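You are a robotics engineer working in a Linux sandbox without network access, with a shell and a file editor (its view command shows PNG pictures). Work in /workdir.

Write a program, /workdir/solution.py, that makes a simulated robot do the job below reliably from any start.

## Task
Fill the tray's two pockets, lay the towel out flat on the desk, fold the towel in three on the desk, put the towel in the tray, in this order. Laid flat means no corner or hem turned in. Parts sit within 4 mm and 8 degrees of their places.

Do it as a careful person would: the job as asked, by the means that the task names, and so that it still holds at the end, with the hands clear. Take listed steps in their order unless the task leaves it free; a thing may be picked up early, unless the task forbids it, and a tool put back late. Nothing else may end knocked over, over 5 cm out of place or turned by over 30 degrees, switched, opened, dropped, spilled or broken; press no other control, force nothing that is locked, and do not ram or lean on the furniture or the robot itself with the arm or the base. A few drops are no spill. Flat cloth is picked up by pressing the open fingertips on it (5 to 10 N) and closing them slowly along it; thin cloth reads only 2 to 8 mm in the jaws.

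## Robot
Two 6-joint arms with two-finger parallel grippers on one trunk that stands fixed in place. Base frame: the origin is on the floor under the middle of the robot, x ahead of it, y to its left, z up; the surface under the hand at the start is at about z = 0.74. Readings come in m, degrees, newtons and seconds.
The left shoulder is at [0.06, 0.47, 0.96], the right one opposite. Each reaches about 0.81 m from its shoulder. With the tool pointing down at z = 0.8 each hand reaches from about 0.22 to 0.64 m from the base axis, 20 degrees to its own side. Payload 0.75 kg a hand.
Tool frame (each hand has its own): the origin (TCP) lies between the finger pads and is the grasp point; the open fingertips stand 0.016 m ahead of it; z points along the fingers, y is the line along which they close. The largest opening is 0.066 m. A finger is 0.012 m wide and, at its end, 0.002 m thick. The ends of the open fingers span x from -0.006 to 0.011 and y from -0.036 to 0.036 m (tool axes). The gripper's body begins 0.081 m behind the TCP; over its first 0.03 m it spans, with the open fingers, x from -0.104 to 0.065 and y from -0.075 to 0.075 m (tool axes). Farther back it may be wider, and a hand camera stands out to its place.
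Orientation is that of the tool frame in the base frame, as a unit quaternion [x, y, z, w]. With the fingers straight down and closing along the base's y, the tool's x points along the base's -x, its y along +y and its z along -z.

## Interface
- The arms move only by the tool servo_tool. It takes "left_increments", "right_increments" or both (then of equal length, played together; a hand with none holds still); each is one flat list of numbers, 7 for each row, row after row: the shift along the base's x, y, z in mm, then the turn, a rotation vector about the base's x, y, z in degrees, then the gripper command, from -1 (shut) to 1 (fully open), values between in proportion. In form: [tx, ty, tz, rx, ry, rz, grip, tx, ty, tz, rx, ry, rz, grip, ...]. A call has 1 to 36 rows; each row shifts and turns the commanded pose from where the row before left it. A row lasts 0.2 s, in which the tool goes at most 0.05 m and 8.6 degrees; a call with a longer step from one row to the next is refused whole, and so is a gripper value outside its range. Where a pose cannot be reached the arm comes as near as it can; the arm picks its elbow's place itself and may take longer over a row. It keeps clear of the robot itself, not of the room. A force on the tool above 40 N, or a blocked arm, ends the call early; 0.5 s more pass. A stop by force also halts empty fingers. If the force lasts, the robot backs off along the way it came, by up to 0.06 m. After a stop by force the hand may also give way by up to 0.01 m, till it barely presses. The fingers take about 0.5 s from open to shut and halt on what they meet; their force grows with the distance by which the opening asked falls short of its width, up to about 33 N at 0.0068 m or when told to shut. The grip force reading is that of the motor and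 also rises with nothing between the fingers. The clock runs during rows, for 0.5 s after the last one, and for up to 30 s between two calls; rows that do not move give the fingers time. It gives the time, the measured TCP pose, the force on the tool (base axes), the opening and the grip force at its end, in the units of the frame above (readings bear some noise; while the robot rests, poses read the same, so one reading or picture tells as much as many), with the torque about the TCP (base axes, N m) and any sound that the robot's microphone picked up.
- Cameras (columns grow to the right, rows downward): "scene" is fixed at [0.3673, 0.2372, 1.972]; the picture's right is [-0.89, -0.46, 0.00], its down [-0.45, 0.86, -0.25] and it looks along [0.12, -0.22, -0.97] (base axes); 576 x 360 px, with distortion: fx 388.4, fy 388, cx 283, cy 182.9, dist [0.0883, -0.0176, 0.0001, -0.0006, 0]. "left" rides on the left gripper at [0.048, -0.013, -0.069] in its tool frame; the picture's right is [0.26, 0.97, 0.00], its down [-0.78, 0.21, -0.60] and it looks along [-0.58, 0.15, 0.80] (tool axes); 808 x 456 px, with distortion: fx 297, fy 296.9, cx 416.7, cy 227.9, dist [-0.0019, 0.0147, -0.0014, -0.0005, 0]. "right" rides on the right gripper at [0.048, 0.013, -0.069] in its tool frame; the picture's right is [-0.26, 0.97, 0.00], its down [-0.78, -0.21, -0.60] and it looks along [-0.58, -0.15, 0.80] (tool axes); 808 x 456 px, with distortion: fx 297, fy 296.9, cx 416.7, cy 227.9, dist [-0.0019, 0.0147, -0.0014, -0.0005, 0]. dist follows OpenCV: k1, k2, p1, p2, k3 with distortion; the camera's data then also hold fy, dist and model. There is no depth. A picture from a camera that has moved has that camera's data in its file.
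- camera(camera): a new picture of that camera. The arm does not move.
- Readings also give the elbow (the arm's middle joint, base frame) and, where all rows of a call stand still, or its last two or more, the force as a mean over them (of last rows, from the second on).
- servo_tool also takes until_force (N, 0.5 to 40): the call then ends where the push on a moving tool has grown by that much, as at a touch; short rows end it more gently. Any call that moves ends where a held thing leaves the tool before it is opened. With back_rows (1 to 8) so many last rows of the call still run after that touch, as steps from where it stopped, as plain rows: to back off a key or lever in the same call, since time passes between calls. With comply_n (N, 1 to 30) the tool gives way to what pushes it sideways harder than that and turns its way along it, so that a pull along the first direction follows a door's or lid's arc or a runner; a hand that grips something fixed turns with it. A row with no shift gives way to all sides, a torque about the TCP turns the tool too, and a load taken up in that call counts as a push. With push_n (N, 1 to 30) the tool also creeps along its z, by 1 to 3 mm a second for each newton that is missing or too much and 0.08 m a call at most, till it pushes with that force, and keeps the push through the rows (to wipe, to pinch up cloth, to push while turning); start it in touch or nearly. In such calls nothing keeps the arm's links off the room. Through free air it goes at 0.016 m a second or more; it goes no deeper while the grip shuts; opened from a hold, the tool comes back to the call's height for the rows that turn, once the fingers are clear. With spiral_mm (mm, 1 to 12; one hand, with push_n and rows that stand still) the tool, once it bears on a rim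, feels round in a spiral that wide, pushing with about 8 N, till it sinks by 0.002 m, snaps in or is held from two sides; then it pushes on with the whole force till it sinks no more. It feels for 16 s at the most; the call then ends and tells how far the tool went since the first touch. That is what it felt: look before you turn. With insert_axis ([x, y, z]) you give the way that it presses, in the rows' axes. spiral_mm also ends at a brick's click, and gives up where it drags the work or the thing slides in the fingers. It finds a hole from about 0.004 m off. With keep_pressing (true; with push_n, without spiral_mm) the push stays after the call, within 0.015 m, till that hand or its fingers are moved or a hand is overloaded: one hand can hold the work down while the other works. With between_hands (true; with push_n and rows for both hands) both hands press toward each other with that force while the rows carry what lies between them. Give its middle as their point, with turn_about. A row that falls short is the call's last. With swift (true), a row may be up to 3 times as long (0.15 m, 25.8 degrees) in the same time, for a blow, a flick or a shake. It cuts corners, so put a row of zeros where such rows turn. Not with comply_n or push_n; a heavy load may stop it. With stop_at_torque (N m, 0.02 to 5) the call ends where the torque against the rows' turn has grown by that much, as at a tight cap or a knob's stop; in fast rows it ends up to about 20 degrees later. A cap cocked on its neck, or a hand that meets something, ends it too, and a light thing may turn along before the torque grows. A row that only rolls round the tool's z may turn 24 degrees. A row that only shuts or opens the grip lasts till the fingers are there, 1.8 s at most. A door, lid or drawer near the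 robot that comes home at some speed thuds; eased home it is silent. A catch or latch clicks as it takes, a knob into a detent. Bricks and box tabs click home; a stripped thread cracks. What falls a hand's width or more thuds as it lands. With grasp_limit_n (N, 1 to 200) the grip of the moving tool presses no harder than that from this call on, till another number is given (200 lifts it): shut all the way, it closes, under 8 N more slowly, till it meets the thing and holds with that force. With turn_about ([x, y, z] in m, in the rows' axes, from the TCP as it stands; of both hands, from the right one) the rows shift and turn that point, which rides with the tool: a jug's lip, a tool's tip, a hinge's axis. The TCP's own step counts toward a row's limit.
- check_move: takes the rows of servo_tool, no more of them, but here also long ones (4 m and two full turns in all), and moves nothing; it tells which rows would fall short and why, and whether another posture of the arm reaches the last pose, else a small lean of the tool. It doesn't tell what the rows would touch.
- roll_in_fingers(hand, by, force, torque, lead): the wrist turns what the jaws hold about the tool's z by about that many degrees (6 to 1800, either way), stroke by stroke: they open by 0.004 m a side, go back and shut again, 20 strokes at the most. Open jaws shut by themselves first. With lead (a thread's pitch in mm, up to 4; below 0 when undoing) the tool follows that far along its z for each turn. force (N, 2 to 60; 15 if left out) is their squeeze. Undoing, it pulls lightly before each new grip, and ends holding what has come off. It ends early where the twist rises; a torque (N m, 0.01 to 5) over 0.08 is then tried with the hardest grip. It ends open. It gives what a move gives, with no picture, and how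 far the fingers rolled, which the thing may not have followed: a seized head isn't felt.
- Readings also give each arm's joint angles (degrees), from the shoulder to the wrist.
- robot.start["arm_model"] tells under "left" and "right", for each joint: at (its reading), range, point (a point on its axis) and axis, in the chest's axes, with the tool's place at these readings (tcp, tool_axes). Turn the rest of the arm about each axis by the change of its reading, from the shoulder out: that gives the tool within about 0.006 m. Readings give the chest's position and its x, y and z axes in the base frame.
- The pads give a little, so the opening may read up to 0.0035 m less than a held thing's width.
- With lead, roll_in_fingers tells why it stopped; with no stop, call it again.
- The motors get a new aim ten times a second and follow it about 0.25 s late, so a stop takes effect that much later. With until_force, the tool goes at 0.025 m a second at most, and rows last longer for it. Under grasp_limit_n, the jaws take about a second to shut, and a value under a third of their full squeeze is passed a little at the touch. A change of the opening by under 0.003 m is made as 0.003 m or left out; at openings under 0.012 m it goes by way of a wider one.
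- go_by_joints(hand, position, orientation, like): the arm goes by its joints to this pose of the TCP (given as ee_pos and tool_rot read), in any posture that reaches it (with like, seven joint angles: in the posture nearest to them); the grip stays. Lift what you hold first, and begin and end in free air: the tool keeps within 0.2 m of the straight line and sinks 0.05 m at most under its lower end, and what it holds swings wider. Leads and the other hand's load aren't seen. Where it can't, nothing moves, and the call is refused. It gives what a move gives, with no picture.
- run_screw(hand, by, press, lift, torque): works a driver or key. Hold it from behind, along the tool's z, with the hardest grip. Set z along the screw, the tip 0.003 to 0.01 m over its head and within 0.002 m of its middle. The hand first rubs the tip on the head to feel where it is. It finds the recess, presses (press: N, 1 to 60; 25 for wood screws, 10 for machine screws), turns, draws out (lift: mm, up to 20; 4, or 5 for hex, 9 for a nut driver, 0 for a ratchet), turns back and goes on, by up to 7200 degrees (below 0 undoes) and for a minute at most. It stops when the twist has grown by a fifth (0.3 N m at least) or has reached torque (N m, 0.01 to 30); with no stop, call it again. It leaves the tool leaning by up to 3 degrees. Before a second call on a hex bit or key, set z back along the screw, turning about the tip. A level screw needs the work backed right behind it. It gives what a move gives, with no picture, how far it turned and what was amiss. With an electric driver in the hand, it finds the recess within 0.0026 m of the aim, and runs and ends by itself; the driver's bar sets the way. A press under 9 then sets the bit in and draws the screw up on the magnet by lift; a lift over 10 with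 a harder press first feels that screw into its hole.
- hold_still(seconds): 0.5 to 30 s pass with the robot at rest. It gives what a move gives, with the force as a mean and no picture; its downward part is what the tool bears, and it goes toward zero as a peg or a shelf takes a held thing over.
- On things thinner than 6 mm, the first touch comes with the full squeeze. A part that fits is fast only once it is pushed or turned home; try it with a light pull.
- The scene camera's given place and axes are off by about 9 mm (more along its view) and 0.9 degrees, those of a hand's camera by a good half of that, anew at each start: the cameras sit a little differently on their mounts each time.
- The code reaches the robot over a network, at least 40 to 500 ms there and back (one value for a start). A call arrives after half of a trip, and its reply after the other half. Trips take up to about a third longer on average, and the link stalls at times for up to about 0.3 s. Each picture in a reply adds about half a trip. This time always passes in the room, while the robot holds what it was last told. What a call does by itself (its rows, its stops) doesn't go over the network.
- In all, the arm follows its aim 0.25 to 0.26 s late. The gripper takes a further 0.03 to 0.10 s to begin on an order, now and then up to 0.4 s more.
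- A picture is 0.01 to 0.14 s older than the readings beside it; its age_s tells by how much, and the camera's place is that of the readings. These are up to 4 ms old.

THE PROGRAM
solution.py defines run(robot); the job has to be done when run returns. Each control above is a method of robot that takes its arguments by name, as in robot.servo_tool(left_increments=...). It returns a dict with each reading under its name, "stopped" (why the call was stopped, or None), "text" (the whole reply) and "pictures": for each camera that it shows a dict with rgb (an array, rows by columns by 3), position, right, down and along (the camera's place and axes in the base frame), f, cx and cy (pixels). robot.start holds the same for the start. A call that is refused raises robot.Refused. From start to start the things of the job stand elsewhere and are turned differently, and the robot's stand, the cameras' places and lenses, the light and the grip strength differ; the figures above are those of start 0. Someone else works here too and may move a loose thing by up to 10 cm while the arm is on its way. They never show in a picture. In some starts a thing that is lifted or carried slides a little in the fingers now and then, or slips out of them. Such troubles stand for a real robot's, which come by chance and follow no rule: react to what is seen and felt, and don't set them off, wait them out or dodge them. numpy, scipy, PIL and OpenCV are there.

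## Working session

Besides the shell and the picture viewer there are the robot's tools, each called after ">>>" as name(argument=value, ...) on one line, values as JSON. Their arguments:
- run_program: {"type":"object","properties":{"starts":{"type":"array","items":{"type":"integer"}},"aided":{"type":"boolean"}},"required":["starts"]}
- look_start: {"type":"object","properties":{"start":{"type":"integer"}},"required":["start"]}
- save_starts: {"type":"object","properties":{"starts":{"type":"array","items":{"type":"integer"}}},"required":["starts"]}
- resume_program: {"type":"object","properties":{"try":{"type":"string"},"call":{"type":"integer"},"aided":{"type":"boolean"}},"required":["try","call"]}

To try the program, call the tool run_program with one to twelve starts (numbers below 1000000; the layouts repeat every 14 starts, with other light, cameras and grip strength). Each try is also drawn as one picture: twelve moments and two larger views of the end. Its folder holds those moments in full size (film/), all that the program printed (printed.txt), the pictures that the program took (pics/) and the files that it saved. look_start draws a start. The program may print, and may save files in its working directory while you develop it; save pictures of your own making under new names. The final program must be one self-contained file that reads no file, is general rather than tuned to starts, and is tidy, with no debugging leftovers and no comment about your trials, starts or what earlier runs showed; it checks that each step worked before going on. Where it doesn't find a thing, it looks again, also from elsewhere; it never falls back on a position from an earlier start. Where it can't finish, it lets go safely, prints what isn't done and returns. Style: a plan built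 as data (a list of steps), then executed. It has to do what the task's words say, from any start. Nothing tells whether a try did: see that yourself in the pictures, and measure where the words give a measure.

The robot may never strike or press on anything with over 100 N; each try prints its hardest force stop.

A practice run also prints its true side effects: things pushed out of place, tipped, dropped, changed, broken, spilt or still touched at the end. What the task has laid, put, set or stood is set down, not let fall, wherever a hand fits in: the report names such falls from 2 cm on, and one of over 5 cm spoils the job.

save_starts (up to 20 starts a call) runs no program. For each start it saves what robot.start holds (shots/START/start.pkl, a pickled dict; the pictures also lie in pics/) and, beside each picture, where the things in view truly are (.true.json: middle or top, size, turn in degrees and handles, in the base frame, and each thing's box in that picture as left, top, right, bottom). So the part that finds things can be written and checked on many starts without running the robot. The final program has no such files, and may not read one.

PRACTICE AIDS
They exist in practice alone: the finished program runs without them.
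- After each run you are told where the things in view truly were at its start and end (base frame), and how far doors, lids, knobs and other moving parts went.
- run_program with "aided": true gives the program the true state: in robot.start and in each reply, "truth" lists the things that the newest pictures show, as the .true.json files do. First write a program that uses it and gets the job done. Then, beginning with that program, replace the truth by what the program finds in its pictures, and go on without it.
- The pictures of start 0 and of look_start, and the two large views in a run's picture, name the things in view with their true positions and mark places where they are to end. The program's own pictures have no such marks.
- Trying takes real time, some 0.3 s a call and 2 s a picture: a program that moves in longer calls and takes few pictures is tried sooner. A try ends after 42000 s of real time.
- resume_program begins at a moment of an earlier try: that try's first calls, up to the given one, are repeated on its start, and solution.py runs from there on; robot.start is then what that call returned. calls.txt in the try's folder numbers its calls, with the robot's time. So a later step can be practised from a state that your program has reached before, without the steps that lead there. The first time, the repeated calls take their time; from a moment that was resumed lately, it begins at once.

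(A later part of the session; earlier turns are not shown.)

```bash
cd /workdir; cat dev/dbg.py dev/x2.py dev/mock2.py dev/mk.py dev/lv.py dev/om.py dev/om2.py dev/rp.py
```

```text
# ======================= development wrapper (not part of the final program)
import pickle, traceback, time as _time, copy as _copy, os as _os
np.set_printoptions(precision=3, suppress=True, linewidth=200)
_log = open('log.txt', 'w')
class D: limit = 470; calls = []; views = []; truth = []; t = 0.0; depth = 0; rig = None; reading = None; stack = []
def print(*a): _log.write('%6.1f #%d ' % (D.t, len(D.calls)) + ' ' * D.depth + ' '.join(str(x) for x in a) + '\n'); _log.flush()
class Recorder:
    def __init__(s, robot): s.robot = robot; s.start = robot.start; s.Refused = robot.Refused
    def call(s, name, kw):
        if D.t > D.limit: raise RuntimeError('time limit')
        try: r = getattr(s.robot, name)(**kw)
        except s.Refused as e: print('REFUSED', e); D.calls.append((name, kw, 'refused')); raise
        keep = {k: v for k, v in r.items() if k not in ('pictures', 'text')}
        keep['pictures'] = {n: {k: v for k, v in p.items() if k != 'rgb'} for n, p in r.get('pictures', {}).items()}
        D.calls.append((name, kw, keep)); D.t = r.get('time', D.t) or D.t
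        if name == 'camera': D.truth = r.get('truth') or []
        else: D.reading = r
        if r.get('stopped'): print('STOPPED', r['stopped'])
        elif 'short' in r.get('text', ''): t = r['text']; i = t.find('short'); print('SHORT', t[max(i - 60, 0):i + 120].replace('\n', ' | '))
        return r
    def servo_tool(s, **kw): return s.call('servo_tool', kw)
    def camera(s, **kw): return s.call('camera', kw)
    def hold_still(s, **kw): return s.call('hold_still', kw)
def true(name): return next((t for t in D.truth if name in t['name']), None)
def brief(x):
    if isinstance(x, Part): return x.name
    if isinstance(x, View): return x.name
    if isinstance(x, Rig): return ''
    if isinstance(x, Placing): return 'P(%s tilt %.1f yaw %.1f sup %.2f)' % ((1000 * x.point).round(1), x.tilt, heading(x.axes[:, 0]), x.support)
    if isinstance(x, (tuple, list)): return '(' + ', '.join(brief(y) for y in x[:6]) + ')'
    if isinstance(x, dict): return '{' + ', '.join(brief(k) + ':' + brief(y) for k, y in x.items()) + '}'
    if isinstance(x, np.ndarray): return str(x) if x.size < 13 else 'arr'
    if isinstance(x, float): return '%.3f' % x
    return str(x).replace('\n', '')[:160]
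def trace(name, after=None, enter=False):
    if name not in globals(): return
    f = globals()[name]
    def g(*a, **k):
        if enter: print('>', name, *map(brief, a))
        D.depth += 1; D.stack.append(name); t0 = _time.process_time()
        try: r = f(*a, **k)
        finally: D.depth -= 1; D.stack.pop()
        if not enter or r is not None or after: print('<', name, *([] if enter else map(brief, a)), '=', brief(r), after(r, *a) if after else '', '' if enter else '[%.1fs]' % (_time.process_time() - t0))
        return r
    globals()[name] = g
    for st in PLAN:
        if st.action is f: st.action = g
def part_truth(r, rig, part, *a):
    t = true(part.name); T = true('gift tray')
    if t is None: return 'not in view'
    s = 'TRUE %s tilt %s yaw %s' % ((1000 * np.array(t['centre'])).round(), t['tilt'], t['yaw'])
    if T and t['centre'][1] < -0.2: s += ' pocket off %s' % (1000 * ((np.array(t['centre'][:2]) - T['centre'][:2]) @ turn(0, 0, T['yaw'] + 90)[:2, :2] - part.pocket)).round(1)
    return s
def tray_truth(r, rig, *a):
    T = true('gift tray'); return 'tray %s desk %s TRUE %s' % (rig.model.tray, rig.model.desk, T and (T['centre'], T['yaw']))
def towel_truth(*a):
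    t = true('towel')
    return t and 'TOWEL open %s top %s %s' % (t['lies_open'], t['top_z'], np.array(t['own_corners']).round(3).tolist())
_look = Rig.look
def look(rig, name):
    v = _look(rig, name); m = rig.model
    D.views.append(dict(call=len(D.calls), name=name, width=v.width, state=m.state.copy(), cov=m.cov.astype(np.float32), gain=dict(m.gain), mount=m.mount, stack=list(D.stack),
                        arms={h: (a.pose.copy(), a.joints.copy(), a.jaw, a.width) for h, a in rig.arms.items()}, parts={p.name: (q.point, q.axes) for p, q in rig.parts.items()}))
    return v
Rig.look = look
_settle = Rig.settle
def settle(rig, hand, pose, *a):
    n = len(D.calls); _settle(rig, hand, pose, *a); e = rig.arms[hand].measured - pose
    print('settle', len(D.calls) - n, (1000 * e[:3]).round(1), e[3:].round(1))
Rig.settle = settle
for n in ('bring', 'insert', 'find', 'pick', 'set_down', 'stand_up', 'free_hands'): trace(n, enter=True)
trace('survey', tray_truth, True); trace('sight', part_truth); trace('refit_tray', tray_truth)
trace('regard_grip', lambda r, rig, part, grip: 'room %s ' % brief(in_room(rig.arms['right'].tool, r[0])) + 'est off %s ' % (1000 * (rig.model.to_tray(in_room(rig.arms['right'].tool, r[0]).point) - part.pocket)).round(1) + part_truth(r, rig, part))
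def outline_text(o):
    if not o.found: return 'none'
    L, W, st = o.measures(); b = o.box()
    return 'area %.2f c %s L %s W %s stray %.0f guess %.0f flat %s corners %s' % (o.area / TOWEL_LENGTH / TOWEL_WIDTH, o.centre, (1000 * L).round(), (1000 * W).round(), 1000 * st, 1000 * o.guesswork, o.is_flat,
        ' '.join('(%.0f,%.0f a%.0f b%.0f)' % (*(1000 * c.point), c.angle, 1000 * c.bluntness) for e in b.values() for c in e.values()))
_oinit = Outline.__init__
def oinit(o, model, views, *a):
    _oinit(o, model, views, *a)
    if 'find' in D.stack: return
    print('outline', [v.name for v in views], outline_text(o)); print('   ', towel_truth())
    best = np.zeros(MAP.xy.shape[:2]); im = np.zeros(MAP.xy.shape[:2] + (3,), np.float32)
    for v in views:
        rgb, seen = from_above(v, MAP, o.z); w = seen / norm(MAP.points(o.z) - v.camera.place) ** 3 * (v.camera.place[2] - o.z)
        im[w > best] = rgb[w > best]; best = np.maximum(best, w)
    im = np.clip(im, 0, 255).astype(np.uint8)[..., ::-1].copy()
    for p in o.rim[::3]: i = np.round(MAP.index(p)).astype(int); im[i[0], i[1]] = (255, 255, 255)
    t = true('towel')
    for k, c in enumerate(t['own_corners'] if t else []):
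        i = MAP.index(c); cv2.circle(im, (int(round(i[1])), int(round(i[0]))), 2, (0, 0, 255) if c[2] < 0.755 else (255, 0, 255), -1)
    D.pic = ('o%03d_%s.png' % (len(D.calls), (D.stack or ['x'])[0]), im); cv2.imwrite(*D.pic)
Outline.__init__ = oinit
def after_shut(r, rig, pinches):
    name, im = D.pic
    for hand, p in pinches.items():
        a = axes_of(p.pose)
        for s in (-1, 1):
            e = [MAP.index(p.pose[:3] + a @ vec(x, s * p.opening / 2, 0.0155)) for x in (0, 0.01)]
            cv2.line(im, *[(int(round(i[1])), int(round(i[0]))) for i in e], (0, 255, 255), 1)
    cv2.imwrite(name, im)
    return ' '.join('%s w %.1f' % (h, 1000 * rig.arms[h].width) for h in pinches)
_shut = shut_on_cloth
def shut_on_cloth(rig, pinches):
    for h, p in pinches.items(): print('pressed', h, p.pose, 'miss', (1000 * (rig.arms[h].measured - p.pose)[:3]).round(1), 'F', D.reading[h + '_ft_force'])
    r = _shut(rig, pinches); print('shut', r, after_shut(r, rig, pinches)); return r
def with_look(name, cams):
    f = globals()[name]
    def g(rig, *a, **k):
        r = f(rig, *a, **k)
        for c in cams: rig.look(c)
        print('after', name, brief(r), towel_truth(), {h: (x.measured[:3].round(3).tolist(), x.width) for h, x in rig.arms.items()})
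        return r
    globals()[name] = g
with_look('stretch', ['scene'])
for n in ('take_corner', 'take_tail', 'take_neighbour', 'spread', 'flatten', 'fold_near_third', 'fold_far_third', 'stow', 'haul', 'lay_aside', 'lay_away'): trace(n, enter=True)
_run = run
def run(robot):
    try: _run(Recorder(robot))
    except Exception: print(traceback.format_exc())
    st = {k: v for k, v in robot.start.items() if k != 'pictures'}
    pickle.dump(dict(calls=D.calls, views=D.views, start=st), open('log.pkl', 'wb'))
import random as _r
_v = _r.SystemRandom().choice([dict(roll=12, turn=-90), dict(roll=12, turn=90), dict(roll=3, turn=-90)])
STOW.update(_v); print('STOW', STOW)
_go = Rig.go
def go(rig, ways, *a, **k):
    _go(rig, ways, *a, **k)
    if D.stack[-1:] == ['stow'] and rig.arms['right'].jaw == 0 and 'right' in ways:
        rig.look('left'); rig.look('right'); rig.look('scene'); print('stow at', rig.arms['right'].pose, towel_truth())
Rig.go = go
_stow = stow
def stow2(rig):
    old = PARKED['left']; PARKED['left'] = leaning((0.47, 0.2, 0.92), -90, 40)
    try: _stow(rig)
    finally: PARKED['left'] = old
for st in PLAN:
    if st.action is _stow: st.action = stow2
def lenient(f):
    def g(rig):
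        try: f(rig)
        except Trouble as e:
            if 'askew' not in str(e): raise
            print('IGNORED', e)
    return g
for st in PLAN:
    if st.aim.startswith('fold'): st.action = lenient(st.action)
import sys,pickle,json,inspect,time; sys.path.insert(0,'/workdir/dev')
import mk,os; mk.build()
os.makedirs('/tmp/m',exist_ok=True); os.chdir('/tmp/m')
open('/tmp/m/S.py','w').write(open('/workdir/solution.py').read()); sys.path.insert(0,'/tmp/m')
import S
from S import *
from builtins import print
from scipy.spatial.transform import Rotation as Rot
np.set_printoptions(precision=3,suppress=True,linewidth=200)
def rect(x0,x1,y0=-0.138,y1=0.139): return [(x0,y0),(x1,y0),(x1,y1),(x0,y1)]
class Mock:
    class Refused(Exception): pass
    def __init__(s,n):
        s.start=pickle.load(open(f'/workdir/shots/{n}/start.pkl','rb')); s.r={k:v for k,v in s.start.items() if k!='pictures'}; s.r['stopped']=None; s.r['text']=''
        s.P={h:(vec(*s.r[h+'_ee_pos']),quaternion_axes(s.r[h+'_tool_rot'])) for h in HANDS}; s.q={h:inverse(h,*s.P[h]) for h in HANDS}
        s.mount=Model(s.start).mount; s.n=0; s.shape=None; s.after=[]
    def where(s): return '/'.join(f.function for f in inspect.stack()[::-1] if f.filename.endswith('S.py') and f.function not in('go','play','g','call','camera','servo_tool'))
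    def servo_tool(s,**kw):
        s.n+=1
        for h in HANDS:
            if h+'_increments' not in kw: continue
            rows=np.array(kw[h+'_increments']).reshape(-1,7); p,R=s.P[h]; msg={}
            for r in rows:
                assert norm(r[:3])<=50 and norm(r[3:6])<=8.6 and abs(r[6])<=1,r
                p=p+r[:3]/1000; R=turn(*r[3:6])@R; q=inverse(h,p,R); pose=pose_of(h,p,R); w=(r[6]+1)*0.033
                if wrist_span(h,pose)>0.595: msg['reach']=pose
                if q[4]>122 or q[4]<14 or abs(q[3])>170 or abs(q[5])>170 or q[1]>71: msg['limit']=q.round()
                if np.abs(q-s.q[h]).max()>30: msg['jump']=q.round()
                if not is_clear(h,pose,w): msg['clear']=pose
                s.q[h]=q
            if msg: print(' call',s.n,s.where(),h,msg)
            s.P[h]=(p,R); s.r[h+'_ee_pos']=list(p); s.r[h+'_tool_rot']=Rot.from_matrix(R).as_quat(); s.r[h+'_gripper_width']=max(w,0.004)
        if s.after and ('release' in s.where() or 'drop' in s.where()): s.shape=s.after.pop(0)
        s.r['time']+=len(rows)*.2+.7; return dict(s.r)
    def hold_still(s,seconds): return dict(s.r)
    def camera(s,camera):
        p=dict(s.start['pictures'][camera])
        if camera in HANDS:
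            pt,R=s.P[camera]; A=R@s.mount[camera][1]; p.update(position=pt+R@s.mount[camera][0],right=A[:,0],down=A[:,1],along=A[:,2])
        c=Camera.of(p); H,W=p['rgb'].shape[:2]; v,u=np.mgrid[:H,:W]; g=c.ground(np.c_[u.ravel(),v.ravel()],0.743).reshape(H,W,3)
        shape=s.pulled if s.where().endswith('fold_near_third/look/look') else s.shape
        m=np.zeros((1000,1400),np.uint8); cv2.fillPoly(m,[np.round((np.array(shape)+(0,0.7))*1000).astype(np.int32)[:,::-1]],1)
        t=cv2.remap(m,((g[...,1]+0.7)*1000).astype(np.float32),(g[...,0]*1000).astype(np.float32),cv2.INTER_NEAREST)
        p['rgb']=np.where(t[...,None]>0,(60,150,140),(200,155,85)).astype(np.uint8); return dict(pictures={camera:p})
for n in map(int,sys.argv[1:]):
    m=Mock(n); rig=Rig(Recorder(m)); rig.model.gain=dict.fromkeys(('left','right','scene'),np.float32(1)); T={t['name']:t for t in json.load(open(f'/workdir/shots/{n}/pics/000_scene.true.json'))['things']}
    d=T['desk']['top']; rig.model.assume('desk',(d[0]-.298,d[0]+.298,d[1]-.495,d[1]+.495)); rig.model.assume('tray',(*T['gift tray']['centre'][:2],0))
    c=vec(*T['towel']['centre'][:2]); A=vec(*T['towel']['own_corners'][2][:2]); a=heading(A-c)
    m.shape=[A]+[c+0.1*toward(a+k) for k in range(50,311,20)]; rig.towel=Outline(rig.model,[rig.look('scene')]); m.pulled=rect(0.3,0.57)
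    def do(f,shape=None,after=(),*a):
        if shape is not None: m.shape=shape
        m.after=list(after); t=m.r['time']; t0=time.time()
        try: f(rig,*a); print(f.__name__,'ok %.0f s, cpu %.1f'%(m.r['time']-t,time.time()-t0))
        except Trouble as e: print(f.__name__,'TROUBLE',e)
    tail=[(0.37,0.0),(0.47,0.04),(0.6,0.3),(0.5,0.35),(0.38,0.1)]
    do(take_corner,None,[tail])
    do(take_tail,tail)
    do(take_neighbour,[(0.57,0.24),(0.34,0.08),(0.42,-0.03),(0.34,-0.13),(0.58,-0.23)])
    do(spread)
    do(flatten,[(0.34,-0.14),(0.7,-0.1),(0.7,0.11),(0.34,0.137)],[rect(0.275,0.69)])
    do(fold_near_third,None,[rect(0.278,0.57)])
    do(fold_far_third,None,[rect(0.278,0.428)])
    t=T['gift tray']['centre']; do(stow,None,[rect(t[0]-0.1,t[0]+0.177,t[1]-0.075,t[1]+0.075)])
    do(take_corner,None,[tail])
    rig.searches['neighbour']=2; do(take_tail,tail); do(take_neighbour,[(0.57,0.22),(0.34,0.13),(0.42,0.03),(0.34,-0.06),(0.58,-0.24)]); do(spread)
    do(flatten,[(0.34,-0.11),(0.37,-0.14),(0.7,-0.1),(0.7,0.11),(0.34,0.137)],[rect(0.34,0.75),rect(0.275,0.69)])
import glob,sys
def source():
    return ''.join(open(f).read() for f in sorted(glob.glob('/workdir/dev/src/[a-z]_*.py')))
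def build():
    open('/workdir/dev/S.py','w').write(source())
if __name__=='__main__':
    build()
    if len(sys.argv)>1:
        extra=''.join(open('/workdir/dev/'+f).read() for f in sys.argv[1:] if f!='final')
        open('/workdir/solution.py','w').write(source()+extra)
        compile(source()+extra,'solution.py','exec')
# lv.py run_dir [from-pattern]: compact log
import sys,re
t=open(sys.argv[1]+'/log.txt').read().split('Traceback')[0].splitlines()
pat=sys.argv[2] if len(sys.argv)>2 else '> take_corner'
k=next((i for i,l in enumerate(t) if pat in l),len(t))
for l in t[k:]:
    if 'outline' in l or l.split()[2:3]==['TOWEL'] or '> free' in l: continue
    l=re.sub(r'\s+',' ',l); l=re.sub(r'; the commanded pose.*','',l); l=l.replace('the force on the tool ','').replace('(the readings are from after the stop)','')
    l=re.sub(r" \{'left.*",'',l)
    print(l[:200])
# om.py run_dir [cols] [first] [last]: montage of top-down pictures
import sys,glob,cv2,numpy as np,os
d=sys.argv[1]; cols=int(sys.argv[2]) if len(sys.argv)>2 else 5
fs=sorted(glob.glob(d+'/o*.png'))
if len(sys.argv)>3: fs=[f for f in fs if int(sys.argv[3])<=int(os.path.basename(f)[1:4])<=int(sys.argv[4])]
ims=[]
for f in fs:
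    im=cv2.imread(f)[:350,110:520]; im=im[::-1,::-1].copy()   # robot's view: far is up, left is left
    cv2.putText(im,os.path.basename(f)[1:-4],(3,14),0,0.5,(0,255,255),1); ims.append(im)
while len(ims)%cols: ims.append(ims[0]*0)
cv2.imwrite('/workdir/dev/v.png',np.vstack([np.hstack(ims[i:i+cols]) for i in range(0,len(ims),cols)]))
# om2.py cols files...: montage of top-down pictures
import sys,glob,cv2,numpy as np,os
cols=int(sys.argv[1]); ims=[]; os.system('rm -f /workdir/dev/v.png'); sys.argv=sys.argv[:2]+[f for f in sys.argv[2:] if os.path.exists(f)]
for f in sys.argv[2:]:
    im=cv2.imread(f)[:350,110:520]; im=im[::-1,::-1].copy()
    cv2.putText(im,f.split('start')[-1][:-4].replace('/o',' '),(3,14),0,0.5,(0,255,255),1); ims.append(im)
while len(ims)%cols: ims.append(ims[0]*0)
cv2.imwrite('/workdir/dev/v.png',np.vstack([np.hstack(ims[i:i+cols]) for i in range(0,len(ims),cols)]))
# replay helpers: recorded calls + pictures of a run
import pickle,glob,json,cv2,numpy as np,sys,os,copy
sys.path.insert(0,'/workdir/dev')
import mk; mk.build()
from S import *
import S
np.set_printoptions(precision=3,suppress=True,linewidth=200)
class Rec:
    def __init__(s,run):
        s.dir='/workdir/runs/'+run; L=pickle.load(open(s.dir+'/log.pkl','rb')); s.calls=L['calls']; s.views=L['views']
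        files=sorted(glob.glob(s.dir+'/pics/*.png'),key=lambda f:int(os.path.basename(f).split('_')[0]))
        s.start=dict(L['start']); s.start['pictures']={}
        for f in files[:3]:
            n=f[:-4].split('_')[-1]; p=json.load(open(f[:-4]+'.json')); p['rgb']=cv2.imread(f)[...,::-1]; s.start['pictures'][n]=p
        s.files=dict(zip([k for k,c in enumerate(s.calls) if c[0]=='camera'],files[3:])); s.k=0
    class Refused(Exception): pass
    def reply(s,k):
        r=dict(s.calls[k][2])
        if k in s.files:
            n=s.calls[k][1]['camera']; assert n in s.files[k]
            r['pictures']={n:dict(r['pictures'][n],rgb=cv2.imread(s.files[k])[...,::-1])}
        return r
    def next(s,name):
        assert s.calls[s.k][0]==name,(s.k,name); s.k+=1; return s.reply(s.k-1)
    def servo_tool(s,**k): return s.next('servo_tool')
    def camera(s,**k): return s.next('camera')
    def hold_still(s,**k): return s.next('hold_still')
    def model_at(s,v):
        m=Model(s.start); m.state=v['state'].copy(); m.cov=v['cov'].astype(float); m.cov=(m.cov+m.cov.T)/2+1e-11*np.eye(len(m.cov)); m.gain=dict(v['gain']); return m
    def view(s,call,m=None):
        "view whose camera call has number `call` (1-based, as in log.txt)"
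        v=next(v for v in s.views if v['call']==call); m=m or s.model_at(v)
        return m,m.view(v["name"],s.reply(call-1)["pictures"][v["name"]],*((v["arms"][v["name"]][1],v["width"]) if v["name"] in HANDS else ()))
    def truth(s,call,name): return next((t for t in s.calls[call-1][2].get('truth') or [] if name in t['name']),None)
```

```bash
cd /workdir; ls runs | tail -30; python3 dev/lv.py runs/014_start33 | head -80; python3 dev/om.py runs/014_start33 5
```

```text
010_start20
010_start21
010_start22
011_start20
011_start21
012_start21
013_start21
013_start22
013_start23
013_start24
013_start25
013_start26
013_start27
013_start28
013_start29
013_start30
013_start31
013_start32
014_start33
014_start34
014_start35
014_start36
014_start37
014_start38
014_start39
014_start40
014_start41
014_start42
014_start43
014_start44
 203.2 #133 > take_corner 
 214.9 #140 pressed left [ 0.685 0.242 0.753 -12.727 23.41 -5.287] miss [5.7 3.7 5.4] F [-12.4, 4.2, 7.8]
 219.6 #141 shut True left w 7.3
 219.6 #141 > take_tail 
 240.9 #150 pressed right [ 0.296 0.029 0.752 90.406 -0. 0. ] miss [ 1.2 -0.3 6.9] F [-4.2, -10.1, 12.1]
 245.3 #151 shut True right w 7.9
 245.3 #151 > take_neighbour 
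 251.2 #153 STOPPED stopped in row 9 (left hand): changed by as much as was asked
 252.0 #155 after stretch 0.382 TOWEL open 0.18 top 1.049 [[0.246, -0.281, 1.012], [0.272, -0.224, 0.942], [0.282, 0.114, 1.028], [0.236, 0.084, 0.832]]
 265.8 #164 pressed right [ 0.381 0.099 0.753 38.129 23.539 12.12 ] miss [ 1.4 -0.7 5.1] F [-6.3, -15.1, 9.2]
 269.4 #165 shut True right w 4.0
 269.4 #165 > spread 
 276.4 #167 STOPPED stopped in row 1 (right hand): changed by as much as was asked
 277.2 #169 after stretch 0.183 TOWEL open 0.09 top 1.185 [[0.232, -0.11, 0.785], [0.222, 0.15, 0.796], [0.241, 0.068, 1.172], [0.234, -0.103, 1.172]]
 277.2 #169 > lay_away 0.183
 282.7 #171 > flatten 
 291.2 #179 pressed left [ 0.335 0.143 0.753 -97.508 3.389 -12.55 ] miss [-1.2 4. 5.9] F [-10.1, 14.5, 25.3]
 291.2 #179 pressed right [ 0.313 -0.091 0.753 87.779 5.461 11.797] miss [-1.9 -2.9 5.2] F [-7.5, -15.3, 24.2]
 292.2 #180 STOPPED stopped in row 3 (left hand): passed its limit at 45 N 
 295.7 #182 shut False left w 30.0 right w 30.0
 304.1 #190 pressed left [ 0.325 0.14 0.753 -97.738 3.339 -12.564] miss [-2. 3.9 6.2] F [-9.3, 12.6, 26.2]
 304.1 #190 pressed right [ 0.306 -0.083 0.753 89.929 5.015 11.994] miss [ 0.2 -5.3 5.2] F [-4.0, -9.1, 20.5]
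 305.1 #191 STOPPED stopped in row 3 (left hand): passed its limit at 46 N 
 308.1 #193 shut False left w 30.0 right w 29.7
 316.9 #201 pressed left [ 0.316 0.139 0.753 -96.721 3.561 -12.503] miss [-1.2 1.9 6. ] F [-5.7, 10.0, 20.6]
 316.9 #201 pressed right [ 0.3 -0.085 0.753 90. 5. 12. ] miss [-3. -4.1 4.9] F [-7.2, -14.6, 25.9]
 317.9 #202 STOPPED stopped in row 3 (right hand): passed its limit at 48 N 
 321.6 #204 shut False left w 29.7 right w 29.7
 330.1 #212 pressed left [ 0.305 0.14 0.753 -94.246 4.098 -12.337] miss [-1.9 4.3 6.1] F [-8.1, 13.1, 24.0]
 330.1 #212 pressed right [ 0.293 -0.082 0.753 93.348 4.291 12.272] miss [-0.6 -2.2 5. ] F [-3.6, -8.6, 15.5]
 331.2 #213 STOPPED stopped in row 3 (left hand): passed its limit at 52 N 
 334.3 #215 shut False left w 30.4 right w 29.7
 334.3 #215 Could not lay the towel flat: the fingers get no hold of the towel.
 337.5 #217 > take_corner 
 339.6 #221 > haul <<run_path>.Outline object at 0x7fb5d6ca9e90>
 350.0 #224 pressed left [ 0.319 0.122 0.759 -53.344 0. 0. ] miss [ 1.5 0.7 -0.1] F [-0.3, -0.4, 6.1]
 358.9 #225 shut True left w 5.0
 358.9 #225 > lay_aside left
 384.1 #235 pressed left [ 0.627 0.438 0.752 68.341 0. 0. ] miss [-2.8 0.9 0.8] F [-6.7, -0.4, 6.9]
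 388.9 #236 shut True left w 3.0
 388.9 #236 > take_tail 
 412.1 #245 pressed right [ 0.304 -0.013 0.752 42.995 0. 0. ] miss [-0.2 -0.7 4.3] F [-3.9, -8.7, 11.0]
 420.6 #246 shut True right w 5.0
 420.6 #246 > take_neighbour 
 426.6 #249 after stretch 0.462 TOWEL open 0.18 top 1.056 [[0.275, 0.048, 0.871], [0.279, 0.16, 1.039], [0.255, -0.13, 0.862], [0.251, -0.31, 1.036]]
 434.4 #255 Could not take a neighbouring corner: the towel offers no hold where one is needed.
 435.7 #256 > lay_aside left
 454.0 #262 > take_corner 
 466.1 #269 pressed left [ 0.583 0.453 0.752 52.384 0. 0. ] miss [-1.8 3.9 2.8] F [-4.3, 0.0, 7.9]
 469.9 #270 shut True left w 4.6
 469.9 #270 > take_tail 
 473.5 #271 
```

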